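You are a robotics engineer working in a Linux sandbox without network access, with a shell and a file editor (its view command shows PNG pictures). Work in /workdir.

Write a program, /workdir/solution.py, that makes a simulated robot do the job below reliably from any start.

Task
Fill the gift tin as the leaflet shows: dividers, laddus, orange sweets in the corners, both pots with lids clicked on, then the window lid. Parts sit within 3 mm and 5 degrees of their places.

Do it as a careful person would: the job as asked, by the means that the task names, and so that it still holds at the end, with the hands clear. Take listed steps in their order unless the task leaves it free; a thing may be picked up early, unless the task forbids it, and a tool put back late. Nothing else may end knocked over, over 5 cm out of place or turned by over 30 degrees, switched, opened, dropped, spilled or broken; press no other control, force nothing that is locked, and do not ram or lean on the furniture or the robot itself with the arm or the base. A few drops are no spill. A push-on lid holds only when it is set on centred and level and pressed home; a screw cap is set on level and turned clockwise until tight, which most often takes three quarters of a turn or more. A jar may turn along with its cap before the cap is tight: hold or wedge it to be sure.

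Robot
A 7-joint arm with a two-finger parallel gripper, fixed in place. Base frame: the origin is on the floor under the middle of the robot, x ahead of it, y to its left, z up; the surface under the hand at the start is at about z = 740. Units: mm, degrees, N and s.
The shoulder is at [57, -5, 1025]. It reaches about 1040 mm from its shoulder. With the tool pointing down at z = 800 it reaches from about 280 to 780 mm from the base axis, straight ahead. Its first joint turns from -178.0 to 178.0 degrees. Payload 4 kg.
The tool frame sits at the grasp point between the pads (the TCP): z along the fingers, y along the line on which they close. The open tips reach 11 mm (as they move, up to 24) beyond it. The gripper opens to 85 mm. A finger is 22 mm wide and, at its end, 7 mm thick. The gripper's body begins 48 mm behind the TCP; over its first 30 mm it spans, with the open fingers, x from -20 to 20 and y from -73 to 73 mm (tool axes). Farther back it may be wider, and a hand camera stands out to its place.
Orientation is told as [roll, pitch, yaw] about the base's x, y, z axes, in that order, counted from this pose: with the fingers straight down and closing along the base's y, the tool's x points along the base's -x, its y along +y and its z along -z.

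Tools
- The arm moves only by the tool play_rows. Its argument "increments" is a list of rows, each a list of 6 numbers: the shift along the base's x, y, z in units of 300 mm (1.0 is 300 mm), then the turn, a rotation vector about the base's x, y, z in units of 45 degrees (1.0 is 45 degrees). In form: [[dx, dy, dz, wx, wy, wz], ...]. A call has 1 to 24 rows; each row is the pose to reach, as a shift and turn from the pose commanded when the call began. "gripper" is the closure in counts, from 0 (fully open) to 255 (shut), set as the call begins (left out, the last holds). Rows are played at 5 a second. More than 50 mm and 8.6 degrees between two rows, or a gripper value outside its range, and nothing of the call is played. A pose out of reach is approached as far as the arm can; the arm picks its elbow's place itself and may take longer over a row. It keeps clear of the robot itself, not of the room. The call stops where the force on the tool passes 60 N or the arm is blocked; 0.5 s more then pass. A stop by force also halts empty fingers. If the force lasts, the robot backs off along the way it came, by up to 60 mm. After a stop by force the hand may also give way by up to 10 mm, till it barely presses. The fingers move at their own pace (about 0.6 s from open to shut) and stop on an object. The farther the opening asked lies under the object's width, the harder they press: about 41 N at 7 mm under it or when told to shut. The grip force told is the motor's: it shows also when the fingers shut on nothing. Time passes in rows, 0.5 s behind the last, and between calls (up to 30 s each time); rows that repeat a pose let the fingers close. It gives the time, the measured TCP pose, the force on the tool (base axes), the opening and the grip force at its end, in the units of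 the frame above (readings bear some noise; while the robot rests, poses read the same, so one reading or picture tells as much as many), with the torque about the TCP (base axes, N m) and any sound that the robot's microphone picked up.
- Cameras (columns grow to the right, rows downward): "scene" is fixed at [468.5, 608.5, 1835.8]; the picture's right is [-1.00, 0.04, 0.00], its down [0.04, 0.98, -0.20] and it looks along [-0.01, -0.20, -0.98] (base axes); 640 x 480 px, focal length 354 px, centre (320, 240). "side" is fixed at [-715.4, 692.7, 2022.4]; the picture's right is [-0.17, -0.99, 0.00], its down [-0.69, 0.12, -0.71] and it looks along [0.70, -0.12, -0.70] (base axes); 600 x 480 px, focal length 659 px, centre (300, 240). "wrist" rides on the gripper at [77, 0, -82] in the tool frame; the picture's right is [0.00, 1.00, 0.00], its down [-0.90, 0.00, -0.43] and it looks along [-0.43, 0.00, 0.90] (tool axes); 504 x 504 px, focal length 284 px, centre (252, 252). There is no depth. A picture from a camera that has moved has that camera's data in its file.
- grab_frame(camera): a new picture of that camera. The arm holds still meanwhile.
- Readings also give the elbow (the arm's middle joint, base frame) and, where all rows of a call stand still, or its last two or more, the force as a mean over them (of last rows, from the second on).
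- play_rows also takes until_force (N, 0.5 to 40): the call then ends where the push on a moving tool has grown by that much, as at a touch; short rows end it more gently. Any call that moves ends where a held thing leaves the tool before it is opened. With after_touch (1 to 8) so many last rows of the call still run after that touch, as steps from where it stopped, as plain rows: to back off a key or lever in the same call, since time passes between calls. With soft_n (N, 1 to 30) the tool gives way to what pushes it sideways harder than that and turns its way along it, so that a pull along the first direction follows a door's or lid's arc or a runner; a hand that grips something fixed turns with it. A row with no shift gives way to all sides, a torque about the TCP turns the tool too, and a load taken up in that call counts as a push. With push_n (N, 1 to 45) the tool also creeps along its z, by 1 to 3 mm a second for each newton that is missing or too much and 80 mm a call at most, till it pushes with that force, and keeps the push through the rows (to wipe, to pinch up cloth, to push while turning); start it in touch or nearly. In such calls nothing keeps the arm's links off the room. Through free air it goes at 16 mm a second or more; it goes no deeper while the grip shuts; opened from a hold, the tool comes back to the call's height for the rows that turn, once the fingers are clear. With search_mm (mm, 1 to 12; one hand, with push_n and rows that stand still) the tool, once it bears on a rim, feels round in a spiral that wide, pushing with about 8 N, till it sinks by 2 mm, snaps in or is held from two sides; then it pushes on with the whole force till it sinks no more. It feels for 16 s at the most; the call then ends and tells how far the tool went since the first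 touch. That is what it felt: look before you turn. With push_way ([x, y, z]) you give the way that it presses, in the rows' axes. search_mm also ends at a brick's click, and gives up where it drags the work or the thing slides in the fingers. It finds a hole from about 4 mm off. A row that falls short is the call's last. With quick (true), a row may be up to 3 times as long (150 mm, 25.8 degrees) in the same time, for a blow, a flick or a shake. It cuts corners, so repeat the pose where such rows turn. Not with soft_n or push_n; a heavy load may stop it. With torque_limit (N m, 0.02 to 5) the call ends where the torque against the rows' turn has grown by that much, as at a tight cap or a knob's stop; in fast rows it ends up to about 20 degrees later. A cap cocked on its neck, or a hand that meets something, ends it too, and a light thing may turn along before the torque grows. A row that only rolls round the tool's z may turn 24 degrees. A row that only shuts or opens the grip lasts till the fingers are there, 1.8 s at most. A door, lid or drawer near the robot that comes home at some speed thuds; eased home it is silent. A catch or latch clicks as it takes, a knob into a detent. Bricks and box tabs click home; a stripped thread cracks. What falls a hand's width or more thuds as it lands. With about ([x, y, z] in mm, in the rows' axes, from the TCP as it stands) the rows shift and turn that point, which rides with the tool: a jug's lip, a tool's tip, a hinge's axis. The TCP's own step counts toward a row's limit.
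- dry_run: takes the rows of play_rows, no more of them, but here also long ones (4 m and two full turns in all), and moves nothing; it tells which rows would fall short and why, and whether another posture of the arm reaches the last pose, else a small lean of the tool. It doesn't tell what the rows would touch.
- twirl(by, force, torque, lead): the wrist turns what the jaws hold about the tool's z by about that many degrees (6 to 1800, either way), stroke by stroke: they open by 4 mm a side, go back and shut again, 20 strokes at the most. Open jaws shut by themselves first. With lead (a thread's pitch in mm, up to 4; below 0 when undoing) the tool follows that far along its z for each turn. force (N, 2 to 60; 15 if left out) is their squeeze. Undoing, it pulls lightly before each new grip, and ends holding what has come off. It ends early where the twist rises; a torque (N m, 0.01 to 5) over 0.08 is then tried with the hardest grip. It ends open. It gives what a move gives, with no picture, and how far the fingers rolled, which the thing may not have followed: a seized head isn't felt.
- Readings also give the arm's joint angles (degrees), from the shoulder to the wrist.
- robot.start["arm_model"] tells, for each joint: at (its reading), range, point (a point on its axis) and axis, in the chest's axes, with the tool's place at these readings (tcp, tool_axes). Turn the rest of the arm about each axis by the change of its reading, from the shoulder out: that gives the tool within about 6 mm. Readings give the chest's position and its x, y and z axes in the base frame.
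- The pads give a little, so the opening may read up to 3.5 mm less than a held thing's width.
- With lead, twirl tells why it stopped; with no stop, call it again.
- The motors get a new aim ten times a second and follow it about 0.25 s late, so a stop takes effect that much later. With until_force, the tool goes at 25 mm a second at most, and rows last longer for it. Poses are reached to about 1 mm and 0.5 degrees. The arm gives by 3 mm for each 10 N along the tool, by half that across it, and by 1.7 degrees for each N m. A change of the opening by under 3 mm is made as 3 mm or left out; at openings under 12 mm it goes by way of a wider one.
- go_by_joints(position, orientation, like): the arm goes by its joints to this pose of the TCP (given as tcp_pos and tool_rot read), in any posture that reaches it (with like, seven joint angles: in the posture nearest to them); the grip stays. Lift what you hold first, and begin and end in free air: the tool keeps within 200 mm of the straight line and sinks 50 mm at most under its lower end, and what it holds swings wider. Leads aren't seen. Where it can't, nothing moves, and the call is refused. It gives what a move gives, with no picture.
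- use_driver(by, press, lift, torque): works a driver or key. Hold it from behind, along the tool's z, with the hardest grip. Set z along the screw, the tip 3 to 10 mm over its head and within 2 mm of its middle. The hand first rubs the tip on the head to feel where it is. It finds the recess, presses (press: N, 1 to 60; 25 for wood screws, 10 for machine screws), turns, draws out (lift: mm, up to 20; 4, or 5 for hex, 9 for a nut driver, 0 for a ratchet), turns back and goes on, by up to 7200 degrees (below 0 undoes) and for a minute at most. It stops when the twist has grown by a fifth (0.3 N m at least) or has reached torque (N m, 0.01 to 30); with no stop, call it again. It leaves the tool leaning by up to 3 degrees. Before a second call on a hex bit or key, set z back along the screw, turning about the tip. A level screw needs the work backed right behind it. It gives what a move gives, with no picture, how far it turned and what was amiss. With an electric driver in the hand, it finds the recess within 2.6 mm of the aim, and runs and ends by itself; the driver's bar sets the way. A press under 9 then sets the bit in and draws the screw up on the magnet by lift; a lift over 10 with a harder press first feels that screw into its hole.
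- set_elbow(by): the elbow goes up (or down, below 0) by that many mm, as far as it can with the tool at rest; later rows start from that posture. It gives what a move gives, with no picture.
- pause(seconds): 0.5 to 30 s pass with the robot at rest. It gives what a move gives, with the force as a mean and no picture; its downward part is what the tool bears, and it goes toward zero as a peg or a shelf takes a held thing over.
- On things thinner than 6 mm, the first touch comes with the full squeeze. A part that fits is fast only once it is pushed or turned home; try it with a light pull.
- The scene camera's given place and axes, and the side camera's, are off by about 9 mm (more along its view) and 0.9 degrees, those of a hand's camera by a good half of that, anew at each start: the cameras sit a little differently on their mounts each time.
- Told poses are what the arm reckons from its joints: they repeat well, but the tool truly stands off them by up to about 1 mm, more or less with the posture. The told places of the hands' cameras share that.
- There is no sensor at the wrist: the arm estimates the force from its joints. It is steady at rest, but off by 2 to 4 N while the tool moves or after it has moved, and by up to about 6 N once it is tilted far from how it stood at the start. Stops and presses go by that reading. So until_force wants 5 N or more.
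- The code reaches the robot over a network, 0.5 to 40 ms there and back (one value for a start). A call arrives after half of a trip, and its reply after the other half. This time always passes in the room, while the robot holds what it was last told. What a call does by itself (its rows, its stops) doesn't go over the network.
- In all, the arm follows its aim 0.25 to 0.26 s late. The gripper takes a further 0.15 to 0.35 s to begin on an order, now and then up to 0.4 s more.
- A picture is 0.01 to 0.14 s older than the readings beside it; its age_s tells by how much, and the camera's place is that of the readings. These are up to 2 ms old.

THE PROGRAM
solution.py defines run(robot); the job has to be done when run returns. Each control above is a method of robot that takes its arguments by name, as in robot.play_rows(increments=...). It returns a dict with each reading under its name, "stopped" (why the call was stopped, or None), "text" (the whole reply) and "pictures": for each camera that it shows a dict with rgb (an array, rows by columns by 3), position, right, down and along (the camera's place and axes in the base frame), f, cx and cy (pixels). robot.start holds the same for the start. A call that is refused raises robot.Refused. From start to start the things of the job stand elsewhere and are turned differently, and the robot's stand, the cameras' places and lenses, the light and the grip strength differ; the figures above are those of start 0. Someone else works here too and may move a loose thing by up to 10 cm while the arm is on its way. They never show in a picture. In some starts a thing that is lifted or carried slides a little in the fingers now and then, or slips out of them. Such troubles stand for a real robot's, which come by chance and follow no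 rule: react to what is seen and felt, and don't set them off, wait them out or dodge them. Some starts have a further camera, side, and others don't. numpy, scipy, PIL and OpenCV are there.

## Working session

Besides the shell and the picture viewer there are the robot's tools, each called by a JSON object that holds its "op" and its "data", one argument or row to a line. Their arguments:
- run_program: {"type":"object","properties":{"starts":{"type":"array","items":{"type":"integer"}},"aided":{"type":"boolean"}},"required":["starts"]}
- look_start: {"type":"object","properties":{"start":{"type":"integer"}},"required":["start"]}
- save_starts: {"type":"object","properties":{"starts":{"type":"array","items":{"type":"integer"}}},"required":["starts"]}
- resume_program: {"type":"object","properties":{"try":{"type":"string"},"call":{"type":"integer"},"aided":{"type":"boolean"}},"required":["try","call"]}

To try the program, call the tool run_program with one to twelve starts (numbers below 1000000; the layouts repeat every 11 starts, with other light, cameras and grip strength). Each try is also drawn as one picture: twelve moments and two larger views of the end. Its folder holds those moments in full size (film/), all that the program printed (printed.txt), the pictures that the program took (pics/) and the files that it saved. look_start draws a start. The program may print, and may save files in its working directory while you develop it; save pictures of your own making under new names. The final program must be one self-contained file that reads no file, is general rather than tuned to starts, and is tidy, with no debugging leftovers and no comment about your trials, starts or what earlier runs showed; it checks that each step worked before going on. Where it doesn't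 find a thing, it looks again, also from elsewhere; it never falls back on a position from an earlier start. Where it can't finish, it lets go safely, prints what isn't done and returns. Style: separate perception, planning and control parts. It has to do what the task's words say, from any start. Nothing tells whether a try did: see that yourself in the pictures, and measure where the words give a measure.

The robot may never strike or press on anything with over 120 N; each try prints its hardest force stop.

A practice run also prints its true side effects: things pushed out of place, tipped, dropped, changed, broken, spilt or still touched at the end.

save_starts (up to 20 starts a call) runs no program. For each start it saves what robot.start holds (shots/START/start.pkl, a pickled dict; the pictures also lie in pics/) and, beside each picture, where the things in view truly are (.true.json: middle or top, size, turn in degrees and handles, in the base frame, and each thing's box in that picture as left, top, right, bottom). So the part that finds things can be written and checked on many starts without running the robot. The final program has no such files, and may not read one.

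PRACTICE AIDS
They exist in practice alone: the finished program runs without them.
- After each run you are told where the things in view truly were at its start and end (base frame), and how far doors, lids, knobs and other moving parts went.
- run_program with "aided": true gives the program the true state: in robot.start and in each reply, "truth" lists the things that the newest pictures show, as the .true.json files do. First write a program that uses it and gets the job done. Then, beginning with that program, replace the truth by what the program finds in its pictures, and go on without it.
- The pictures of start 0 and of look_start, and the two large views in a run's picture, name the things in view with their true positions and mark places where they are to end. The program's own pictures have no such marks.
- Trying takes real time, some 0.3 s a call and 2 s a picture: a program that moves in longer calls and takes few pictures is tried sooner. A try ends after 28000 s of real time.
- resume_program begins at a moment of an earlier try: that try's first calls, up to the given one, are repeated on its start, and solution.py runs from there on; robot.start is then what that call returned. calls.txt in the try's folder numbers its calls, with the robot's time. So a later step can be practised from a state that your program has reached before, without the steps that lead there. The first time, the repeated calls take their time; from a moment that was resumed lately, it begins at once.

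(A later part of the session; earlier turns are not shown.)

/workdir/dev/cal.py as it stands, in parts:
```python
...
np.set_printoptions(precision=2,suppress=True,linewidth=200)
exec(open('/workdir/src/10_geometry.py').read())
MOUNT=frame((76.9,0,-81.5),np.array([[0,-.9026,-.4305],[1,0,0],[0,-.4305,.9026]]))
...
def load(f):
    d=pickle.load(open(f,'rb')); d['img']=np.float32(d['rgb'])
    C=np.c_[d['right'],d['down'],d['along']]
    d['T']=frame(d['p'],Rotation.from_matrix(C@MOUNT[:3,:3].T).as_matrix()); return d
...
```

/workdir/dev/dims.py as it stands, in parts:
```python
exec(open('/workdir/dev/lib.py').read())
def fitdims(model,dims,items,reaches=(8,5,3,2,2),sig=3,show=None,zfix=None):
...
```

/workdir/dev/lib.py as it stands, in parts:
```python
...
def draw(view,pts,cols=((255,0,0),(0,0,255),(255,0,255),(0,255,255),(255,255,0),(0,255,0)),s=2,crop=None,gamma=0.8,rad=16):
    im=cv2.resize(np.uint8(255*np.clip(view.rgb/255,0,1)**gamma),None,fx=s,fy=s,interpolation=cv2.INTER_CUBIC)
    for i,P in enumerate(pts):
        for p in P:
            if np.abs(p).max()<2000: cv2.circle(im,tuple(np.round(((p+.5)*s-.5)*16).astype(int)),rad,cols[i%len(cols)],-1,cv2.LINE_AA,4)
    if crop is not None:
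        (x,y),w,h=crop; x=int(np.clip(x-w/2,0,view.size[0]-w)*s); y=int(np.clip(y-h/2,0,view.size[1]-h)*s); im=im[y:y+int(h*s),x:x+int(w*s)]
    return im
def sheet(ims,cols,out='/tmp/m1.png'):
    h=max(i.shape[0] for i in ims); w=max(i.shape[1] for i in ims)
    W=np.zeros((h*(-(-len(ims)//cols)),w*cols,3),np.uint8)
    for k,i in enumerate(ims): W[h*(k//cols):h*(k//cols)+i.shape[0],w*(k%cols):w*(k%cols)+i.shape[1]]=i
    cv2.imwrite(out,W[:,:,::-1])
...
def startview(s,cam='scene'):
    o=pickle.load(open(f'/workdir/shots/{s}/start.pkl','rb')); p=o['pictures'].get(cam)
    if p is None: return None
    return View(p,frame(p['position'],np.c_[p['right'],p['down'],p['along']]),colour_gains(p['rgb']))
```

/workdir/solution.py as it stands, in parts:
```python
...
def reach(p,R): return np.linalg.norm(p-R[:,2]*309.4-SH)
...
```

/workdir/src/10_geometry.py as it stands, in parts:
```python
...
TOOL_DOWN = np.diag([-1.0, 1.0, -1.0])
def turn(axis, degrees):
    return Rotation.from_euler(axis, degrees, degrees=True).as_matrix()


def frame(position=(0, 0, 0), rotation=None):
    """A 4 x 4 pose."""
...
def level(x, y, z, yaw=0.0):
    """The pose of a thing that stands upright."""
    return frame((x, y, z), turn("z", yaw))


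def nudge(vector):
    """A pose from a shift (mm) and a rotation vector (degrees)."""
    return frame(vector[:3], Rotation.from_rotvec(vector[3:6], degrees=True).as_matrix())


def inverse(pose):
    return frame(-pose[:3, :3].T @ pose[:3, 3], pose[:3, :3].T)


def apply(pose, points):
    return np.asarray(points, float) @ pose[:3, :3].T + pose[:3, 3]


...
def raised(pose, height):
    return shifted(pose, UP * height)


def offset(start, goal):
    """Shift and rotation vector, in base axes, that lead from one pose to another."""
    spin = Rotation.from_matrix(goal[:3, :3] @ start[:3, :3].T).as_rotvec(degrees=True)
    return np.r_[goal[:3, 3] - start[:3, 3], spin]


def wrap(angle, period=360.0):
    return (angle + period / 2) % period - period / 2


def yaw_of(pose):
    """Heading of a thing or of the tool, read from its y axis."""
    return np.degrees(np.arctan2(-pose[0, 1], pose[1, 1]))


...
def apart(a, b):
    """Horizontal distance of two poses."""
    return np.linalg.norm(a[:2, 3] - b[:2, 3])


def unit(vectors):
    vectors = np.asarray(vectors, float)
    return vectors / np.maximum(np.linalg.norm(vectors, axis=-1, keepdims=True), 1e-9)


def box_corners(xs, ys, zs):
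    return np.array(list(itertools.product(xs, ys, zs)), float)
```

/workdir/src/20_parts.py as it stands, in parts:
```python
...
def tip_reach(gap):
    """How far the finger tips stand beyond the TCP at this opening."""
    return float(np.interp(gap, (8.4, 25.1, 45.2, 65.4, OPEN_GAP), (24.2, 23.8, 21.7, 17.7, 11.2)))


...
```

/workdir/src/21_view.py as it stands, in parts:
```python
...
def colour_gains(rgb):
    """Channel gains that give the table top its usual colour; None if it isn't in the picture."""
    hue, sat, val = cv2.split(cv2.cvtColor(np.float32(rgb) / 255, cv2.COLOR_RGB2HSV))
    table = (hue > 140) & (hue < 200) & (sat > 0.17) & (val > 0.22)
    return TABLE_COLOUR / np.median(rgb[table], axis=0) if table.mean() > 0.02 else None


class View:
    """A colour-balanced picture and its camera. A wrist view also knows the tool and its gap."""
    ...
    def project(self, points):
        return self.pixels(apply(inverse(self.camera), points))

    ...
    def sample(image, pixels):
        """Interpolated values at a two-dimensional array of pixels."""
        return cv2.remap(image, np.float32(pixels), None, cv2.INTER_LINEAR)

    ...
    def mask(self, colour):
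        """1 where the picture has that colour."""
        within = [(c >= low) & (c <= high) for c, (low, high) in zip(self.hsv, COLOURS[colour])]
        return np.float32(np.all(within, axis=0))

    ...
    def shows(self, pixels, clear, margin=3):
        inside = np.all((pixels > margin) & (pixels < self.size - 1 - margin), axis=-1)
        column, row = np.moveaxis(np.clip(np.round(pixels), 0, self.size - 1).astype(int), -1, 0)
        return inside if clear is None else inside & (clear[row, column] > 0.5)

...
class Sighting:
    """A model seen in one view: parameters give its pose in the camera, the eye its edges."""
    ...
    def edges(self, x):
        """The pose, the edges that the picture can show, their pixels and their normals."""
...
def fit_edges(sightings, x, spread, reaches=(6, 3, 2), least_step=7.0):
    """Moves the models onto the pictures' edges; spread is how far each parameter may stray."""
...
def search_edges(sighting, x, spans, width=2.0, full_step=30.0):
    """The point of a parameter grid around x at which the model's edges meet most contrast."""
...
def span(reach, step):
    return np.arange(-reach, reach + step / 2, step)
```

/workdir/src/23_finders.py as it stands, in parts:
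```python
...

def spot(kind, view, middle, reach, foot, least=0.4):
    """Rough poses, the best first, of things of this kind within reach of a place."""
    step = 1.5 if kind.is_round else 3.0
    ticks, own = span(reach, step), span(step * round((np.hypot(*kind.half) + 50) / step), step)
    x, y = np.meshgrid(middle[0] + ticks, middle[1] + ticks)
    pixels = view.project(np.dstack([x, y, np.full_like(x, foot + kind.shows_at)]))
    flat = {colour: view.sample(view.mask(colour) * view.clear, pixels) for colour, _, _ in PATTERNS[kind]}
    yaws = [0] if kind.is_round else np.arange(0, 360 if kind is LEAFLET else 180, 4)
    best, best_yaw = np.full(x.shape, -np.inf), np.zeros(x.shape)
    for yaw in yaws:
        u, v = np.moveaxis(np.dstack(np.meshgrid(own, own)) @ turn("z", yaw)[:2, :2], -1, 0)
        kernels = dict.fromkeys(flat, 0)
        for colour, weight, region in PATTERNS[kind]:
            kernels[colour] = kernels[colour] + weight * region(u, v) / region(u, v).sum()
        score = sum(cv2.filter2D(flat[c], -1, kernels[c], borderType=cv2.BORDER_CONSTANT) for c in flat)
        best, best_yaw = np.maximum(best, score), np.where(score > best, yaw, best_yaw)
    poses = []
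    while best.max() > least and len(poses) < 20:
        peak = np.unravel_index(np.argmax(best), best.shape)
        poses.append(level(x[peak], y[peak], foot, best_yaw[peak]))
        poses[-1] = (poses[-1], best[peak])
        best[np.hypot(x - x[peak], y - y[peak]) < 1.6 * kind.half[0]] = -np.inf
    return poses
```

```bash
cd /workdir; python - <<'E'
s=open('src/23_finders.py').read()
s=s.replace("        poses[-1] = (poses[-1], best[peak])\n","")
s=s.replace("def spot(kind, view, middle, reach, foot, least=0.4):","def spot(kind, view, middle, reach, foot, least=0.45):")
s=s.replace("    step = 1.5 if kind.is_round else 3.0\n","    step = 1.5 if kind.is_round else 3.0 if reach < 400 else 4.0\n")
open('src/23_finders.py','w').write(s)
E
cat > src/24_measuring.py <<'E'
# ----------------------------------------------------------------------------------------------
# Perception: measuring. A spread tells how far a pose may be off, along and about its own axes.
# ----------------------------------------------------------------------------------------------

FIXED = 0.01


def sightings_of(outline, views, rough):
    return [Sighting(view, outline, lambda x, near=inverse(view.camera) @ rough: near @ nudge(x), view.clear)
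            for view in views]


def refine(outline, views, rough, spread, reaches=(6, 3, 2), search=None):
    """The pose near a rough one that the pictures show, and the fit that backs it."""
    sightings = sightings_of(outline, views, rough)
    x = np.zeros(6) if search is None else search_edges(sightings[-1], np.zeros(6), search)
    fit = fit_edges(sightings, x, np.array(spread, float), reaches)
    return rough @ nudge(fit.x), fit


def gripper_sighting(view):
    return Sighting(view, gripper_outline, lambda x: inverse(CAMERA_MOUNT @ nudge(x[:6])))


def mount_from_gripper(view):
    """How the hand camera sits off its mount, from a picture of the open gripper."""
    sighting = gripper_sighting(view)
    x = search_edges(sighting, np.zeros(6), [span(16, 2), span(16, 2), span(18, 3), [0], [0], [0]])
    return fit_edges([sighting], x, np.array([20, 20, 20, 0.5, 0.5, 0.5]))


def mount_and_tin(views, mount_error, tin):
    """The camera's error and the tin's pose, fitted together to pictures from several sides."""
    def tin_at(x):
        return tin @ level(*x[6:])

    def tin_in_camera(view, x):
        return inverse(view.tool @ CAMERA_MOUNT @ nudge(x[:6])) @ tin_at(x)

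    sightings = [gripper_sighting(view) for view in views]
    sightings += [Sighting(view, tin_outline, partial(tin_in_camera, view), view.clear) for view in views]
    fit = fit_edges(sightings, np.r_[mount_error, np.zeros(4)], np.array([3, 3, 3, 1, 1, 1, 5, 5, 5, 3]), (5, 3, 2))
    return fit.x[:6], tin_at(fit.x), fit


def colour_share(view, colour, points):
    """The share of these points, of those in plain sight, that has this colour."""
    pixels = view.project(points)
    pixels = pixels[view.shows(pixels, view.clear)]
    return float(view.sample(view.mask(colour), pixels[None]).mean()) if len(pixels) else 0.0


def row_direction(poses):
    """The direction of the long rows of things that stand in a grid."""
    places = np.array([pose[0, 3] + 1j * pose[1, 3] for pose in poses])
    steps = (places[:, None] - places).ravel()
    steps = steps[(np.abs(steps) > 45) & (np.abs(steps) < 80)]
    angle = np.angle(np.sum(steps ** 4)) / 4
    laid = places * np.exp(-1j * angle)
    return np.degrees(angle) + (0 if laid.real.std() > laid.imag.std() else 90)


class Eyes:
    """The cameras, with their colour balance and the hand camera's true place."""

    def __init__(self, robot, arm):
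        self.robot, self.arm = robot, arm
        self.mount_error = np.zeros(6)
        self.gains = {}
        self.fixed_cameras = [name for name in ("scene", "side") if name in robot.start["pictures"]]

    def _grab(self, name):
        picture = self.robot.grab_frame(camera=name)["pictures"][name]
        gains = colour_gains(picture["rgb"])
        self.gains[name] = self.gains.get(name, np.ones(3)) if gains is None else gains
        return picture

    def fixed(self, name="scene"):
        picture = self._grab(name)
        axes = np.c_[picture["right"], picture["down"], picture["along"]]
        return View(picture, frame(picture["position"], axes), self.gains[name])

    def wrist(self):
        self.arm.rest()
        picture = self._grab("wrist")
        return View(picture, self.arm.pose @ self.mount, self.gains["wrist"], self.arm.pose, self.arm.gap)

    @property
    def mount(self):
        return CAMERA_MOUNT @ nudge(self.mount_error)
E
cat > src/30_planning.py <<'E'
# ----------------------------------------------------------------------------------------------
# Planning: obstacles, reach and routes. The hand's heading is the side on which its camera rides;
# a lean points the fingers that way.
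# ----------------------------------------------------------------------------------------------

WRIST_BEHIND_TCP, WRIST_REACH, HEADING_RANGE = 309.4, 712.0, 135.0
CARRY_HEIGHT = 62.0


def hand_rotation(heading, lean=0.0):
    return turn("z", heading) @ turn("y", -lean) @ np.diag([1.0, -1.0, -1.0])


def heading_of(tool):
    return wrap(yaw_of(tool) + 180)


def lean_of(tool):
    return np.degrees(np.arctan2(tool[2, 0], -tool[2, 2]))


def finger_points(gap):
    """Points on both fingers, in the tool frame."""
    points = []
    for back, thickness in ((0, 7.3), (6, 9), (14, 13), (24, 17), (36, 21)):
        across = gap / 2 + np.linspace(0, thickness, 4)
        points.append(box_corners(span(11, 2.75), np.r_[across, -across], [tip_reach(gap) - back]))
    return np.vstack(points)


def hand_points(gap):
    """Points on the fingers, the palm, the hand camera and the wrist, in the tool frame."""
    return np.vstack([finger_points(gap),
                      box_corners((-20, 0, 20), np.linspace(-1, 1, 7) * (50 + gap / 3.7), (-48, -78)),
                      box_corners((55, 80, 105), (-26, 0, 26), (-68, -115)),
                      box_corners((-46, 20, 90), (-46, 0, 46), (-130, -190, -260))])


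@dataclass
class Obstacle:
    """Something that stands on the table: a box, a cylinder, or a board that rises along its y."""

    pose: np.ndarray
    half: tuple
    height: float
    is_round: bool = False
    slope: float = None

    def top(self, points, margin):
        """Its height under each point that comes within the margin."""
        x, y, _ = apply(inverse(self.pose), points).T
        if self.is_round:
            within = np.hypot(x, y) < self.half[0] + margin
        else:
            within = np.hypot(np.maximum(np.abs(x) - self.half[0], 0),
                              np.maximum(np.abs(y) - self.half[1], 0)) < margin
        height = self.height
        if self.slope:
            height = np.minimum(height, (y + self.half[1] + margin) * self.slope)
        return np.where(within, self.pose[2, 3] + height, -np.inf)


def obstacle_of(kind, pose):
    if kind is LEAFLET:
        return Obstacle(pose @ level(0, 110, 0), (LEAFLET_HALF, 110), LEAFLET_HEIGHT,
                        slope=LEAFLET_HEIGHT / LEAFLET_DEPTH)
    return Obstacle(pose, kind.half, kind.height, kind.is_round)


def tin_obstacles(tin):
    """The frame and the four walls of the tin."""
    (a, b), (c, d) = TIN_INSIDE, TIN_OUTSIDE
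    obstacles = []
    for s in (1, -1):
        obstacles += [Obstacle(tin @ level(s * (a + c) / 2, 0, 0), ((c - a) / 2, d), RIM_HEIGHT),
                      Obstacle(tin @ level(0, s * (b + d) / 2, 0), (c, (d - b) / 2), RIM_HEIGHT),
                      Obstacle(tin @ level(s * (FRAME_HALF[0] - 10), 0, 0), (10, FRAME_HALF[1]), FRAME_HEIGHT),
                      Obstacle(tin @ level(0, s * (FRAME_HALF[1] - 10), 0), (FRAME_HALF[0], 10), FRAME_HEIGHT)]
    return obstacles


def intrusion(points, obstacles, margin):
    """How far these points have to rise to be clear of the obstacles."""
    return max([0.0] + [np.max(obstacle.top(points, margin) - points[:, 2]) for obstacle in obstacles])


class Reach:
    """Where the arm can hold its tool, and the ways between such poses."""

    def __init__(self, start):
        points = np.array(start["arm_model"]["point"])
        self.shoulder = np.array(start["chest position"]) + np.r_[points[0, :2], points[1, 2]]

    def polar(self, point):
        x, y = point[:2] - self.shoulder[:2]
        return np.hypot(x, y), np.degrees(np.arctan2(y, x))

    def point(self, radius, bearing, height):
        return np.r_[self.shoulder[:2], height] + turn("z", bearing)[:, 0] * radius

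    def twist(self, tool):
        """The hand's heading, counted from straight away from the shoulder."""
        return wrap(heading_of(tool) - self.polar(tool[:3, 3])[1])

    def stretch(self, tool):
        return np.linalg.norm(tool[:3, 3] - WRIST_BEHIND_TCP * tool[:3, 2] - self.shoulder)

    def allows(self, *tools):
        return all(260 < self.stretch(t) < WRIST_REACH and abs(self.twist(t)) < HEADING_RANGE for t in tools)

    def route(self, start, goal, last_joint, is_clear):
        """Poses on an arc round the shoulder, drawn in where reach or an obstacle asks for it."""
        first, last = (np.r_[self.polar(t[:3, 3]), t[2, 3], self.twist(t), lean_of(t)] for t in (start, goal))
        first[3] = last_joint + wrap(first[3] - last_joint)
        change = last - first
        length = np.linalg.norm(goal[:3, 3] - start[:3, 3])
        count = int(max(length / 36, np.hypot(change[1] + change[3], change[4]) / 6.3)) + 1
        poses = []
        for share in np.arange(1, count) / count:
            radius, bearing, height, twist, lean = first + change * (0.8 * share + 0.1 - 0.1 * np.cos(np.pi * share))
            for inward in np.arange(0, 200, 5):
                pose = frame(self.point(radius - inward, bearing, height), hand_rotation(bearing + twist, lean))
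                if self.stretch(pose) < WRIST_REACH + 5 and is_clear(pose):
                    break
            poses.append(pose)
        return poses + [goal]
E
cat > src/40_control.py <<'E'
# ----------------------------------------------------------------------------------------------
# Control
# ----------------------------------------------------------------------------------------------

ROW_UNITS, ROWS_PER_CALL, ROW_TURN = np.repeat([300.0, 45.0], 3), 24, 8.0


class Arm:
    """The robot's moves and its latest readings."""

    def __init__(self, robot):
        self.robot = robot
        self.asked_gap = OPEN_GAP
        self._note(robot.start)

    def _note(self, reply):
        rotation = Rotation.from_euler("xyz", reply["tool_rot"], degrees=True).as_matrix()
        self.pose = frame(reply["tcp_pos"], rotation @ TOOL_DOWN)
        self.joints, self.gap = reply["joint angles"], reply["finger_gap"]
        self.force, self.stopped, self.text = np.array(reply["contact_force"]), reply["stopped"], reply["text"]

    def _play(self, poses, **options):
        rows = [(offset(self.pose, pose) / ROW_UNITS).tolist() for pose in poses]
        closure = int(np.clip(round(255 * (1 - self.asked_gap / OPEN_GAP)), 0, 255))
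        self._note(self.robot.play_rows(increments=rows, gripper=closure, **options))

    def rest(self, seconds=0.5):
        self._note(self.robot.pause(seconds=seconds))

    def follow(self, waypoints, step=45.0, gap=None, **options):
        """Goes through the waypoints in rows of at most step mm; tells whether nothing stopped it."""
        self.asked_gap = self.asked_gap if gap is None else gap
        poses = []
        for start, goal in zip([self.pose] + waypoints, waypoints):
            way = offset(start, goal)
            count = int(max(np.linalg.norm(way[:3]) / step, np.linalg.norm(way[3:]) / min(ROW_TURN, step))) + 1
            poses += [moved(start, way * (i + 1) / count) for i in range(count)]
        while poses:
            first = offset(self.pose, poses[0])
            if np.linalg.norm(first[:3]) > 49 or np.linalg.norm(first[3:]) > 8.5:
                poses.insert(0, moved(self.pose, first / 2))
                continue
            self._play(poses[:ROWS_PER_CALL], **options)
            poses = poses[ROWS_PER_CALL:]
            if self.stopped:
                return False
        return True

    def grip(self, gap):
        """Sets the opening and waits for the fingers."""
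        self.asked_gap = gap
        self._play([self.pose] * 3)
        return self.gap

    def feel(self, goal, force=6.0, step=1.5):
        """Creeps toward the goal; tells whether it touched something on the way."""
        return not self.follow([goal], step, until_force=force)
E
python - <<'E'
s=open('/workdir/src/10_geometry.py').read()
s=s.replace('''def wrap(angle''','''def moved(pose, way):
    """The pose after a shift and a turn, both in base axes."""
    return frame(pose[:3, 3] + way[:3], nudge(way)[:3, :3] @ pose[:3, :3])


def wrap(angle''')
open('/workdir/src/10_geometry.py','w').write(s)
E
cat > src/31_grips.py <<'E'
# ----------------------------------------------------------------------------------------------
# Planning: places in the tin, grips and view points
# ----------------------------------------------------------------------------------------------

def cells(columns, rows):
    return [level(column * CELL_PITCH, row * CELL_PITCH, TIN_FLOOR) for column in columns for row in rows]


POT_LID_SEAT = 26.0
PLACES = {
    LONG_DIVIDER: cells([0], (0.5, -0.5)),
    SHORT_DIVIDER: [place @ level(0, 0, 0, 90) for place in cells((0, 1, -1), [0])],
    POT: cells((0.5, -0.5), [0]),
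    POT_LID: [raised(place, POT_LID_SEAT) for place in cells((0.5, -0.5), [0])],
    LADDU: cells((0.5, -0.5), (1, -1)) + cells((1.5, -1.5), [0]),
    ORANGE: cells((1.5, -1.5), (1, -1)),
    WINDOW_LID: [level(0, 0, 13.0)],
}


@dataclass(frozen=True)
class Handling:
    """How a kind is held: the width between the pads, the openings asked to come near, to hold and
    to let go, the height of the finger tips over its foot, and how far ahead of its middle."""

    width: float
    approach: float
    squeeze: float
    release: float
    tips: float
    ahead: float = 0.0


HANDLING = {
    LONG_DIVIDER: Handling(3, 16, 0, 14, 9, 21),
    SHORT_DIVIDER: Handling(3, 16, 0, 14, 9),
    POT: Handling(38, 54, 33, 44, 21),
    POT_LID: Handling(41.6, 56, 34, 48, 2),
    LADDU: Handling(37, 54, 33, 42, 14.5),
    ORANGE: Handling(34, 52, 30, 39, 20),
    WINDOW_LID: Handling(26, 50, 0, 40, LID_HEIGHT + 3),
}


def grip_pose(kind, thing, heading, lean):
    """The tool's pose for holding a thing that stands upright."""
    handling, rotation = HANDLING[kind], hand_rotation(heading, lean)
    tipped = np.sin(np.radians(lean))
    tips = thing[:3, 3] + turn("z", heading) @ (handling.ahead + 12 * tipped, 0, handling.tips + 11 * tipped)
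    return frame(tips - rotation[:, 2] * tip_reach(handling.width), rotation)


def view_pose(reach, mount, target, distance, heading, is_clear, least_lean=10):
    """A tool pose from which the hand camera sees the target, clear of the fingers."""
    sight = mount[:3, :3] @ unit([0, -0.18, 1])
    for shorter, lean in itertools.product((1, 0.8, 0.6), range(least_lean, 66, 3)):
        rotation = hand_rotation(heading, lean)
        tool = frame(target - rotation @ (mount[:3, 3] + sight * distance / shorter), rotation)
        if reach.allows(tool) and is_clear(tool):
            return tool
    return None
E
cat > dev/debug.py <<'E'


# ---- practice-only tracing ----
import pickle as _pk, os as _os, time as _time
np.set_printoptions(precision=2, suppress=True, linewidth=200)
_N = [0]
SAVE = True
_play0 = Arm._play
def _play(self, poses, **o):
    _play0(self, poses, **o)
    extra = [l for l in self.text.split('\n') if ':' not in l or l.split(':')[0] not in ('time','tcp_pos','tool_rot','contact_force','torque','finger_gap','gripper_force','joint angles','elbow','chest position','chest axes')]
    log(f'   play#{_CALLS[0]} n={len(poses)} {o} z={self.pose[2,3]:.1f} err', offset(poses[-1], self.pose), 'F', self.force, 'T', _LAST[0]['torque'], f'gap {self.gap}/{self.asked_gap} g{_LAST[0]["gripper_force"]}', 'q', np.round(self.joints).astype(int).tolist(), self.stopped or '', extra or '')
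Arm._play = _play
_CALLS = [0]; _LAST = [None]
class _Rob:
    def __init__(s, r): s.r = r; s.start = r.start; s.Refused = r.Refused
    def __getattr__(s, n):
        f = getattr(s.r, n)
        def g(**k):
            _CALLS[0] += 1; o = f(**k)
            if 'tcp_pos' in o: _LAST[0] = o
            return o
        return g
_LOG = open('log.txt', 'w')
def log(*a):
    print(*a, file=_LOG, flush=True)
_print0 = print
def say(*a):
    _print0(*a); log(*a)
_wrist0, _fixed0 = Eyes.wrist, Eyes.fixed
def _keep(v, name):
    _N[0] += 1; v.n = _N[0]; log(f'   picture {v.n} {name} call#{_CALLS[0]}')
    if SAVE: _pk.dump(dict(rgb=np.uint8(np.clip(v.rgb, 0, 255)), f=v.focal, cx=v.centre[0]+.5, cy=v.centre[1]+.5, camera=v.camera, tool=v.tool, gap=v.gap), open(f'v{v.n:03d}.pkl', 'wb'))
    return v
Eyes.wrist = lambda s: _keep(_wrist0(s), 'wrist')
Eyes.fixed = lambda s, name='scene': _keep(_fixed0(s, name), name)
_refine0 = refine
_OVER = {}
def refine(outline, views, rough, spread, *a, **k):
    pose, fit = _refine0(outline, views, rough, spread, *a, **k)
    name = getattr(outline, '__name__', None) or outline.func.__name__
    log(f'   fit {name} v{[v.n for v in views]} x', fit.x, f'{fit.hits}/{fit.visible}', 'at', pose[:3, 3], f'{yaw_of(pose):.2f}')
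    v = views[-1]
    _OVER.setdefault(v.n, []).append((sightings_of(outline, [v], pose)[0].edges(np.zeros(6))[2], rough, pose, name))
    _pk.dump(_OVER, open('over.pk', 'wb'))
    return pose, fit
E
cat > dev/build.sh <<'E'
#!/bin/bash
# build.sh [extra files...]: solution.py = src/* + extras
cd /workdir
python - "$@" <<'P'
import glob,sys
parts=[open(f).read().rstrip('\n') for f in sorted(glob.glob('src/*.py'))+sys.argv[1:]]
text=parts[0]+'\n\n'+'\n\n\n'.join(parts[1:])+'\n'
open('solution.py','w').write(text); compile(text,'solution.py','exec')
P
E
chmod +x dev/build.sh
cat >> dev/lib.py <<'E'
def rv(run,n):
    d=pickle.load(open(f'{run}/v{n:03d}.pkl','rb')); v=View(d,d['camera'],np.ones(3),d['tool'],d['gap']); v.n=n; return v
E
cat > dev/ov.py <<'E'
# ov.py run cols scale n n ... [crop=x,y,w,h]
exec(open('/workdir/dev/lib.py').read())
a=sys.argv; run=sorted(glob.glob(f'/workdir/runs/*{a[1]}'))[-1]; O=pickle.load(open(run+'/over.pk','rb')) if os.path.exists(run+'/over.pk') else {}
crop=[tuple(map(int,k[5:].split(','))) for k in a if k.startswith('crop=')]; raw='raw' in a
ns=[]
for k in a[4:]:
    if k[0].isdigit(): p=list(map(int,k.split('-'))); ns+=range(p[0],p[-1]+1)
ims=[]
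for n in ns:
    im=draw(rv(run,n),[] if raw else [o[0] for o in O.get(n,[])],s=float(a[3]),rad=12,crop=(crop[0][:2],*crop[0][2:]) if crop else None).copy(); cv2.putText(im,str(n),(4,20),0,.7,(255,255,255),2); ims.append(im)
sheet(ims,int(a[2]))
E
cat > src/50_job.py <<'E'
# ----------------------------------------------------------------------------------------------
# The job
# ----------------------------------------------------------------------------------------------

class Mishap(Exception):
    """A step went wrong; it may be tried again."""


class Bench:
    """What is known about the things on the table, and the hand's ways among them."""

    def __init__(self, robot):
        self.arm = Arm(robot)
        self.eyes = Eyes(robot, self.arm)
        self.reach = Reach(robot.start)
        self.table = TABLE_HEIGHT
        self.fixtures = {}
        self.load = np.zeros((0, 3))

    def clears_leaflet(self, tool, margin=20):
        if LEAFLET not in self.fixtures:
            return True
        points = apply(tool, hand_points(self.arm.asked_gap))
        return intrusion(points, [obstacle_of(LEAFLET, self.fixtures[LEAFLET])], margin) == 0

    def lifted(self, tool):
        """The pose, raised if need be till the hand and its load pass over everything."""
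        lowest = apply(tool, np.vstack([finger_points(0), finger_points(OPEN_GAP), self.load]))[:, 2].min()
        return raised(tool, max(0.0, self.table + CARRY_HEIGHT - lowest))

    def travel(self, goal, gap=None):
        """Goes up, across and down to the goal; the opening changes once the hand is up."""
        arm, above = self.arm, self.lifted(goal)
        arrived = True
        if self.lifted(arm.pose)[2, 3] > arm.pose[2, 3] + 6:
            arrived = arm.follow([self.lifted(arm.pose)], 15)
        route = self.reach.route(arm.pose, above, arm.joints[6], self.clears_leaflet)
        if goal[2, 3] < above[2, 3] - 1:
            route += [moved(above, offset(above, goal) * share) for share in (0.3, 0.6, 0.85, 1)]
        if not (arrived and arm.follow(route, gap=gap)):
            raise Mishap(f"the move was stopped ({arm.stopped})")

    def look(self, target, distance, twist=0.0, least_lean=10):
        """A picture of a place from the hand camera, with the fingers open."""
        heading = self.reach.polar(target)[1] + twist
        tool = view_pose(self.reach, self.eyes.mount, target, distance, heading,
                         lambda pose: self.clears_leaflet(pose, 35), least_lean)
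        if tool is None:
            raise Mishap("no view point is within reach")
        self.travel(self.lifted(tool), OPEN_GAP)
        return self.eyes.wrist()

    def park(self, bearing):
        self.travel(frame(self.reach.point(330, bearing, self.table + 300), hand_rotation(bearing)), OPEN_GAP)

    def survey(self):
        self.park(self.reach.polar(self.arm.pose[:3, 3])[1])
        view = self.eyes.fixed()
        for kind in (TIN, RACK, LEAFLET, WINDOW_LID):
            self.fixtures[kind] = spot(kind, view, self.reach.shoulder, 1200, self.table, 0.4)[0]
        self.scene = view

    def calibrate(self):
        tin = self.fixtures[TIN]
        views = [self.look(raised(tin, 20)[:3, 3], 230, twist, lean) for twist, lean in ((0, 12), (-90, 8), (90, 8))]
        self.eyes.mount_error = mount_from_gripper(views[0]).x
        for view in views:
            view.camera = view.tool @ self.eyes.mount
        tin = spot(TIN, views[0], tin[:3, 3], 200, self.table)[0]
        tin, _ = refine(tin_outline, views[:1], tin, (9, 9, 1, FIXED, FIXED, 3), (8, 4, 2),
                        [span(8, 1), span(8, 1), [0], [0], [0], span(3, 1)])
        self.eyes.mount_error, self.fixtures[TIN], fit = mount_and_tin(views, self.eyes.mount_error, tin)
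        self.table = self.fixtures[TIN][2, 3]
        return fit
E
cat > dev/t1.py <<'E'
def run(robot):
    robot = _Rob(robot); b = Bench(robot); arm = b.arm
    b.survey(); fit = b.calibrate(); say(fit, b.fixtures[TIN][:3, 3])
    for kind in (LADDU, ORANGE, POT, POT_LID):
        foot = b.table + (0 if kind is POT_LID else 4)
        hints = spot(kind, b.scene, b.fixtures[TIN][:3, 3], 600, foot, .7)
        hint = min(hints, key=lambda p: b.reach.polar(p[:3, 3])[0])
        v = b.look(raised(hint, 20)[:3, 3], 200)
        p = min(spot(kind, v, hint[:3, 3], 80, foot), key=lambda p: apart(p, hint))
        p, fit = refine(kind.outline, [v], p, (5, 5, .3, FIXED, FIXED, FIXED))
        h = HANDLING[kind]; heading = b.reach.polar(p[:3, 3])[1]
        lean = next(l for l in range(0, 60, 3) if b.reach.allows(raised(grip_pose(kind, p, heading, l), 70)))
        b.travel(raised(grip_pose(kind, p, heading, lean), 50), h.approach)
        v = b.eyes.wrist(); p, fit = refine(kind.outline, [v], p, (5, 5, .3, FIXED, FIXED, FIXED))
        g = grip_pose(kind, p, heading, lean)
        arm.follow([raised(g, 22)], 10); arm.feel(g, 7, 3)
        for gap in np.arange(h.width + 7, h.width - 10, -3.1):
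            arm.grip(gap); say(kind.name, round(gap, 1), arm.gap, _LAST[0]['gripper_force'])
        b.eyes.wrist(); arm.follow([raised(g, 30)], 10); b.eyes.wrist(); arm.feel(raised(g, -3), 6, 1.5)
        arm.grip(h.approach); arm.follow([raised(g, 50)], 10); b.eyes.wrist()
E
dev/build.sh dev/debug.py dev/t1.py
```

```text
(no output)
```

{"op": "run_program", "data": {
  "starts": [3]
}}

```text
start 3: the program ran to its end; ended at 152 s after 109 calls; force stops 0; side effects: none; picture: runs/006_start3/film.png
truly, at the start (base frame, mm): long divider middle [647.0, -261.0, 762.0], turned 1.0 degrees; long divider middle [647.0, -288.0, 762.0], turned 1.0 degrees; short divider middle [647.0, -315.0, 762.0], turned 1.0 degrees; short divider middle [648.0, -342.0, 762.0], turned 1.0 degrees; short divider middle [648.0, -369.0, 762.0], turned 1.0 degrees; rava laddu middle [557.0, 286.0, 762.0], turned -67.0 degrees; rava laddu middle [583.0, 224.0, 762.0], turned -67.0 degrees; rava laddu middle [609.0, 162.0, 762.0], turned -67.0 degrees; rava laddu middle [636.0, 101.0, 762.0], turned -67.0 degrees; rava laddu middle [619.0, 312.0, 762.0], turned -67.0 degrees; rava laddu middle [646.0, 251.0, 762.0], turned -67.0 degrees; kesari sweet middle [672.0, 189.0, 762.0], turned -67.0 degrees; kesari sweet middle [698.0, 127.0, 762.0], turned -67.0 degrees; kesari sweet middle [682.0, 339.0, 762.0], turned -67.0 degrees; kesari sweet middle [708.0, 277.0, 762.0], turned -67.0 degrees; nut powder pot middle [734.0, 216.0, 760.0], turned -67.0 degrees
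truly, at the end (base frame, mm): long divider middle [647.0, -261.0, 762.0], turned 1.0 degrees; long divider middle [647.0, -288.0, 762.0], turned 1.0 degrees; short divider middle [647.0, -315.0, 762.0], turned 1.0 degrees; short divider middle [648.0, -342.0, 762.0], turned 1.0 degrees; short divider middle [648.0, -369.0, 762.0], turned 1.0 degrees; rava laddu middle [557.0, 286.0, 762.0], turned -67.0 degrees; rava laddu middle [582.0, 224.0, 762.0], turned -66.0 degrees; rava laddu middle [609.0, 162.0, 762.0], turned -67.0 degrees; rava laddu middle [636.0, 101.0, 762.0], turned -67.0 degrees; rava laddu middle [619.0, 312.0, 762.0], turned -67.0 degrees; rava laddu middle [646.0, 251.0, 762.0], turned -67.0 degrees; kesari sweet middle [673.0, 189.0, 762.0], turned -66.0 degrees; kesari sweet middle [698.0, 127.0, 762.0], turned -67.0 degrees; kesari sweet middle [682.0, 339.0, 762.0], turned -67.0 degrees; kesari sweet middle [708.0, 277.0, 762.0], turned -67.0 degrees; nut powder pot middle [735.0, 215.0, 760.0], turned -66.0 degrees
Fit(x=array([ 1.09, -1.39,  4.15, -0.02,  0.35, -0.3 , -0.33,  0.12, -0.21,  0.18]), hits=1041, visible=1063) [ 636.19 -101.28  740.4 ]
laddu 44.0 44.3 0.1
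laddu 40.9 41.2 0.1
laddu 37.8 38.4 0.1
laddu 34.7 37.5 10.5
laddu 31.6 37.5 32.0
laddu 28.5 37.5 32.4
orange sweet 41.0 41.2 0.0
orange sweet 37.9 38.1 0.0
orange sweet 34.8 36.3 7.2
orange sweet 31.7 36.3 18.8
orange sweet 28.6 36.3 32.5
orange sweet 25.5 36.3 33.1
pot 45.0 45.3 0.1
pot 41.9 41.9 0.0
pot 38.8 39.7 1.6
pot 35.7 39.7 16.9
pot 32.6 39.7 32.9
pot 29.5 39.7 33.3
pot lid 48.6 48.4 0.0
pot lid 45.5 45.3 0.0
pot lid 42.4 42.5 0.1
pot lid 39.3 41.2 18.9
pot lid 36.2 41.2 26.3
pot lid 33.1 41.2 33.4
```

```bash
cd /workdir; cut -c1-230 runs/006_start3/log.txt | head -75; python dev/ov.py 006_start3 6 0.66 2-24
```

```text
   play#1 n=24 {} z=1038.1 err [-0.24  0.66 -0.32 -0.09  0.16  0.2 ] F [ 2.8 -1.2  1.1] T [0.17, 0.32, 0.11] gap 85.2/85.2 g0.1 q [-52, 14, -65, 100, 13, 74, 12]  ["joints allow a turn about the tool's z of: [200.0, -220.0]"]
   play#2 n=5 {} z=1040.8 err [ 0.05 -0.34  0.8  -0.09 -0.3   0.08] F [ 0.4 -1.  -0.6] T [0.24, -0.04, -0.01] gap 85.2/85.2 g0.0 q [-50, 9, -58, 102, 8, 73, -9]  ["joints allow a turn about the tool's z of: [170.0, -250.0]"]
   picture 1 scene call#3
   play#4 n=8 {} z=892.9 err [ 0.35 -0.5  -1.01  0.44  0.23 -0.12] F [-0.8  2.2 -0.7] T [-0.55, -0.16, -0.05] gap 85.2/85.2 g0.2 q [-35, 40, -40, 91, 34, 49, -27]  ["joints allow a turn about the tool's z of: [220.0, -230.0]"]
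   picture 2 wrist call#6
   play#7 n=15 {} z=896.9 err [ 0.06 -0.05  0.17 -0.06  0.21 -0.03] F [ 0.6  1.1 -0.6] T [-0.31, -0.03, 0.06] gap 85.2/85.2 g0.0 q [-9, 48, -14, 64, 19, 72, -107]  ["joints allow a turn about the tool's z of: [110.0, -300.0]"]
   picture 3 wrist call#9
   play#10 n=24 {} z=896.6 err [-0.29 -0.18 -0.12 -0.31  0.11 -0.44] F [ 0.9  1.1 -2.2] T [-0.12, 0.09, 0.04] gap 85.2/85.2 g0.0 q [-41, 55, -56, 69, 39, 71, 42]  ["joints allow a turn about the tool's z of: [270.0, -150.0]"]
   play#11 n=5 {} z=896.5 err [ 0.74  0.25 -0.23  0.2  -0.03  0.1 ] F [ 0.3 -0.6  1. ] T [0.07, 0.08, 0.03] gap 85.2/85.2 g0.0 q [-41, 60, -62, 63, 42, 79, 70]  ["joints allow a turn about the tool's z of: [290.0, -110.0]"]
   picture 4 wrist call#13
   fit tin_outline v[2] x [-1.15  2.65  0.61 -0.   -0.    1.6 ] 273/276 at [ 636.32 -100.96  740.61] 89.60
Fit(x=array([ 1.09, -1.39,  4.15, -0.02,  0.35, -0.3 , -0.33,  0.12, -0.21,  0.18]), hits=1041, visible=1063) [ 636.19 -101.28  740.4 ]
   play#14 n=10 {} z=874.5 err [-0.28  0.07  0.2   0.03 -0.31 -0.07] F [-0.8 -0.3 -0.6] T [-0.05, -0.2, 0.0] gap 85.2/85.2 g0.0 q [-3, 41, -42, 95, 38, 48, -31]  ["joints allow a turn about the tool's z of: [220.0, -230.0]"]
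   picture 5 wrist call#16
   fit silhouette v[5] x [ 2.59  0.04 -0.09  0.    0.   -0.  ] 48/48 at [584.29 223.76 744.31] -0.00
   play#17 n=2 {} z=831.5 err [ 0.61  0.14  0.13 -0.04  0.09  0.1 ] F [ 0.  -1.3 -0.8] T [0.09, -0.11, 0.12] gap 54.2/54 g0.0 q [3, 54, -40, 75, 35, 64, -24]  ["joints allow a turn about the tool's z of: [210.0, -220.0]"]
   picture 6 wrist call#19
   fit silhouette v[6] x [-0.23  0.07 -0.47  0.   -0.    0.  ] 48/48 at [584.05 223.83 743.83] 0.00
   play#20 n=3 {} z=802.8 err [-1.05 -0.03 -0.09 -0.04  0.09  0.2 ] F [1.6 0.4 0. ] T [-0.29, 0.23, 0.11] gap 54.2/54 g0.1 q [4, 56, -39, 77, 36, 60, -25]  ["joints allow a turn about the tool's z of: [210.0, -220.0]"]
   play#21 n=8 {'until_force': 7} z=780.5 err [ 0.35  0.37 -0.39 -0.04  0.09  0.1 ] F [ 0.5 -0.5  2.1] T [0.04, 0.14, 0.17] gap 53.9/54 g0.0 q [4, 58, -38, 77, 38, 58, -26]  ["joints allow a turn about the tool's z of: [210.0, -22
   play#22 n=3 {} z=780.5 err [ 0.  -0.1  0.  -0.  -0.  -0.5] F [0.1 0.  1.8] T [-0.03, 0.0, 0.19] gap 44.3/44.0 g0.1 q [4, 58, -38, 77, 38, 58, -26]  ['mean force: [0.2, -0.06, 1.86]', "joints allow a turn about the tool's z of: 
laddu 44.0 44.3 0.1
   play#23 n=3 {} z=780.5 err [0.  0.1 0.  0.  0.  0. ] F [0.2 0.  1.8] T [-0.04, 0.01, 0.19] gap 41.2/40.9 g0.1 q [4, 58, -38, 77, 38, 58, -26]  ['mean force: [0.16, 0.03, 1.83]', "joints allow a turn about the tool's z of: [210.
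laddu 40.9 41.2 0.1
   play#24 n=3 {} z=780.5 err [ 0.  -0.1  0.   0.   0.   0. ] F [0.2 0.1 1.8] T [-0.05, 0.0, 0.19] gap 38.4/37.8 g0.1 q [4, 58, -38, 77, 38, 58, -26]  ['mean force: [0.18, 0.05, 1.82]', "joints allow a turn about the tool's z of: 
laddu 37.8 38.4 0.1
   play#25 n=3 {} z=780.6 err [0.  0.  0.1 0.  0.  0. ] F [0.2 0.  2. ] T [-0.05, 0.01, 0.18] gap 37.5/34.699999999999996 g10.5 q [4, 58, -38, 77, 38, 58, -27]  ['mean force: [0.19, 0.01, 1.94]', "joints allow a turn about the too
laddu 34.7 37.5 10.5
   play#26 n=3 {} z=780.6 err [0. 0. 0. 0. 0. 0.] F [0.3 0.  2. ] T [-0.05, 0.01, 0.19] gap 37.5/31.599999999999994 g32.0 q [4, 58, -38, 77, 38, 58, -27]  ['mean force: [0.24, 0.02, 1.94]', "joints allow a turn about the tool's z 
laddu 31.6 37.5 32.0
   play#27 n=3 {} z=780.6 err [0. 0. 0. 0. 0. 0.] F [0.2 0.  1.9] T [-0.05, 0.01, 0.18] gap 37.5/28.499999999999993 g32.4 q [4, 58, -38, 77, 38, 58, -27]  ['mean force: [0.25, 0.04, 1.96]', "joints allow a turn about the tool's z 
laddu 28.5 37.5 32.4
   picture 7 wrist call#29
   play#30 n=4 {} z=811.5 err [ 1.05 -0.73  0.61 -0.    0.    0.1 ] F [-0.4 -0.1 -2. ] T [-0.14, -0.15, -0.19] gap 37.5/28.499999999999993 g31.8 q [3, 55, -40, 76, 36, 61, -25]  ["joints allow a turn about the tool's z of: [210.0,
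   picture 8 wrist call#32
   play#33 n=23 {'until_force': 6} z=780.6 err [-0.25  0.27  2.71  0.    0.    0.1 ] F [-0.6 -0.8  1.1] T [0.01, -0.1, 0.09] gap 37.5/28.499999999999993 g32.7 q [4, 58, -38, 77, 38, 58, -26] stopped in row 23: the force on the too
   play#34 n=3 {} z=780.6 err [0. 0. 0. 0. 0. 0.] F [-0.5 -0.8  0.7] T [0.02, -0.1, 0.09] gap 53.9/54 g0.0 q [4, 58, -38, 77, 38, 58, -26]  ['mean force: [-0.47, -0.77, 0.8]', "joints allow a turn about the tool's z of: [210.0, -2
   play#35 n=6 {} z=831.1 err [ 0.35 -0.13  0.21  0.    0.    0.1 ] F [ 1.1  0.9 -2.3] T [-0.23, 0.11, -0.14] gap 53.9/54 g0.0 q [4, 54, -39, 75, 35, 63, -24]  ["joints allow a turn about the tool's z of: [210.0, -220.0]"]
   picture 9 wrist call#37
   play#38 n=3 {} z=874.8 err [-0.34 -0.71  0.5  -0.19 -0.06 -0.13] F [-1.6 -0.6 -0.6] T [-0.1, -0.25, 0.03] gap 85.2/85.2 g0.0 q [-3, 48, -38, 78, 35, 56, -25]  ["joints allow a turn about the tool's z of: [210.0, -220.0]"]
   picture 10 wrist call#40
   fit silhouette v[10] x [ 0.32 -0.69  0.03 -0.   -0.    0.  ] 48/48 at [673.51 188.53 744.43] 0.00
   play#41 n=2 {} z=838.4 err [ 0.39 -0.13  1.1   0.38  0.12 -0.17] F [-0.4 -1.6  1.4] T [0.21, 0.0, 0.0] gap 52.1/52 g0.0 q [3, 61, -38, 54, 34, 74, -17]  ["joints allow a turn about the tool's z of: [190.0, -200.0]"]
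   picture 11 wrist call#43
   fit silhouette v[11] x [ 0.18  0.19  0.04 -0.    0.   -0.  ] 45/48 at [673.69 188.73 744.47] -0.00
   play#44 n=3 {} z=808.5 err [-0.59  0.37 -0.84 -0.22  0.04  0.43] F [ 1.1 -2.1  0.9] T [0.28, 0.06, 0.13] gap 52.1/52 g0.1 q [3, 63, -37, 56, 35, 71, -18]  ["joints allow a turn about the tool's z of: [190.0, -200.0]"]
   play#45 n=8 {'until_force': 7} z=787.7 err [-0.09 -0.93  0.36  0.13 -0.07  0.13] F [ 0.5 -0.6  0.6] T [-0.04, -0.04, 0.13] gap 52.1/52 g0.2 q [3, 64, -36, 57, 35, 68, -18]  ["joints allow a turn about the tool's z of: [190.0, -
   play#46 n=3 {} z=787.7 err [ 0.   0.   0.  -0.   0.  -0.6] F [ 0.5 -0.5  0.4] T [-0.02, 0.01, 0.19] gap 41.2/41.0 g0.0 q [3, 64, -36, 57, 35, 68, -19]  ['mean force: [0.49, -0.56, 0.36]', "joints allow a turn about the tool's z
orange sweet 41.0 41.2 0.0
   play#47 n=3 {} z=787.7 err [0. 0. 0. 0. 0. 0.] F [ 0.4 -0.6  0.3] T [-0.02, 0.0, 0.2] gap 38.1/37.9 g0.0 q [3, 64, -36, 57, 35, 68, -19]  ['mean force: [0.49, -0.53, 0.35]', "joints allow a turn about the tool's z of: [190.0, -
orange sweet 37.9 38.1 0.0
   play#48 n=3 {} z=787.8 err [0.1 0.1 0.1 0.  0.  0. ] F [ 0.9 -0.9 -0.2] T [-0.01, 0.09, 0.14] gap 36.3/34.8 g7.2 q [3, 64, -36, 57, 35, 68, -19]  ['mean force: [0.65, -0.67, 0.25]', "joints allow a turn about the tool's z of: [
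orange sweet 34.8 36.3 7.2
   play#49 n=3 {} z=787.8 err [0. 0. 0. 0. 0. 0.] F [ 0.9 -0.9 -0.2] T [0.01, 0.09, 0.15] gap 36.3/31.699999999999996 g18.8 q [3, 64, -36, 57, 35, 68, -19]  ['mean force: [0.91, -0.92, -0.19]', "joints allow a turn about the tool'
orange sweet 31.7 36.3 18.8
   play#50 n=3 {} z=787.8 err [0. 0. 0. 0. 0. 0.] F [ 1.  -0.9 -0.2] T [0.0, 0.09, 0.14] gap 36.3/28.599999999999994 g32.5 q [3, 64, -36, 57, 35, 68, -19]  ['mean force: [0.99, -0.91, -0.2]', "joints allow a turn about the tool's 
orange sweet 28.6 36.3 32.5
   play#51 n=3 {} z=787.8 err [0. 0. 0. 0. 0. 0.] F [ 1.  -0.9 -0.3] T [0.0, 0.1, 0.15] gap 36.3/25.499999999999993 g33.1 q [3, 64, -36, 57, 35, 68, -19]  ['mean force: [0.99, -0.9, -0.24]', "joints allow a turn about the tool's z
orange sweet 25.5 36.3 33.1
   picture 12 wrist call#53
   play#54 n=3 {} z=817.7 err [-0.09  0.47  0.36  0.22 -0.04  0.03] F [ 1.  2. -1.] T [-0.32, 0.07, -0.08] gap 36.3/25.499999999999993 g32.6 q [3, 62, -37, 56, 34, 71, -17]  ["joints allow a turn about the tool's z of: [190.0, -20
   picture 13 wrist call#56
   play#57 n=22 {'until_force': 6} z=788.0 err [ 0.41 -0.03  3.66  0.22 -0.04  0.03] F [0.7 0.6 1. ] T [-0.25, 0.03, 0.02] gap 36.3/25.499999999999993 g32.9 q [3, 64, -36, 57, 34, 68, -18] stopped in row 22: the force on the tool 
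   play#58 n=3 {} z=788.0 err [0. 0. 0. 0. 0. 0.] F [0.7 0.5 0.8] T [-0.25, 0.03, 0.03] gap 52.1/52 g0.1 q [3, 64, -36, 57, 34, 68, -18]  ['mean force: [0.72, 0.55, 0.89]', "joints allow a turn about the tool's z of: [190.0, -200.
   play#59 n=5 {} z=837.6 err [ 0.21  0.27  0.26 -0.29 -0.09  0.13] F [ 0.9 -0.2 -1.6] T [-0.12, 0.03, 0.06] gap 52.1/52 g0.0 q [4, 61, -36, 54, 33, 73, -17]  ["joints allow a turn about the tool's z of: [190.0, -200.0]"]
   picture 14 wrist call#61
   play#62 n=2 {} z=874.5 err [-0.38  0.13  0.2  -0.12  0.07  0.16] F [ 0.2 -0.6 -0.3] T [-0.17, -0.01, 0.11] gap 85.2/85.2 g0.0 q [3, 56, -36, 60, 34, 64, -19]  ["joints allow a turn about the tool's z of: [200.0, -210.0]"]
   picture 15 wrist call#64
   fit pot_outline v[15] x [-0.3   0.53 -0.18  0.   -0.   -0.  ] 91/96 at [735.89 215.25 744.22] -0.00
   play#65 n=2 {} z=838.6 err [ 0.33 -0.28  0.38  0.32 -0.    0.06] F [0.7 0.5 0.1] T [-0.2, 0.13, -0.01] gap 53.9/54 g0.0 q [9, 69, -35, 33, 32, 80, -10]  ["joints allow a turn about the tool's z of: [170.0, -190.0]"]
   picture 16 wrist call#67
   fit pot_outline v[16] x [-0.55  0.24 -0.24  0.   -0.   -0.  ] 87/96 at [735.34 215.48 743.98] -0.00
   play#68 n=3 {} z=809.7 err [ 0.68 -0.32 -0.27 -0.16  0.16 -0.26] F [ 1.3 -0.2  1.2] T [-0.14, 0.21, 0.2] gap 53.9/54 g0.1 q [10, 70, -34, 35, 33, 77, -11]  ["joints allow a turn about the tool's z of: [170.0, -190.0]"]
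   play#69 n=8 {'until_force': 7} z=787.7 err [-0.52  0.18 -0.27 -0.16  0.16  0.24] F [0.2 0.1 1.4] T [-0.09, -0.11, 0.15] gap 53.9/54 g0.1 q [9, 71, -33, 37, 33, 75, -11]  ["joints allow a turn about the tool's z of: [180.0, -190
   play#70 n=3 {} z=787.7 err [ 0.  -0.1  0.   0.   0.   0. ] F [0.2 0.1 1.4] T [-0.1, -0.11, 0.15] gap 45.3/45.0 g0.1 q [9, 71, -33, 37, 33, 75, -11]  ['mean force: [0.22, 0.07, 1.44]', "joints allow a turn about the tool's z of:
```

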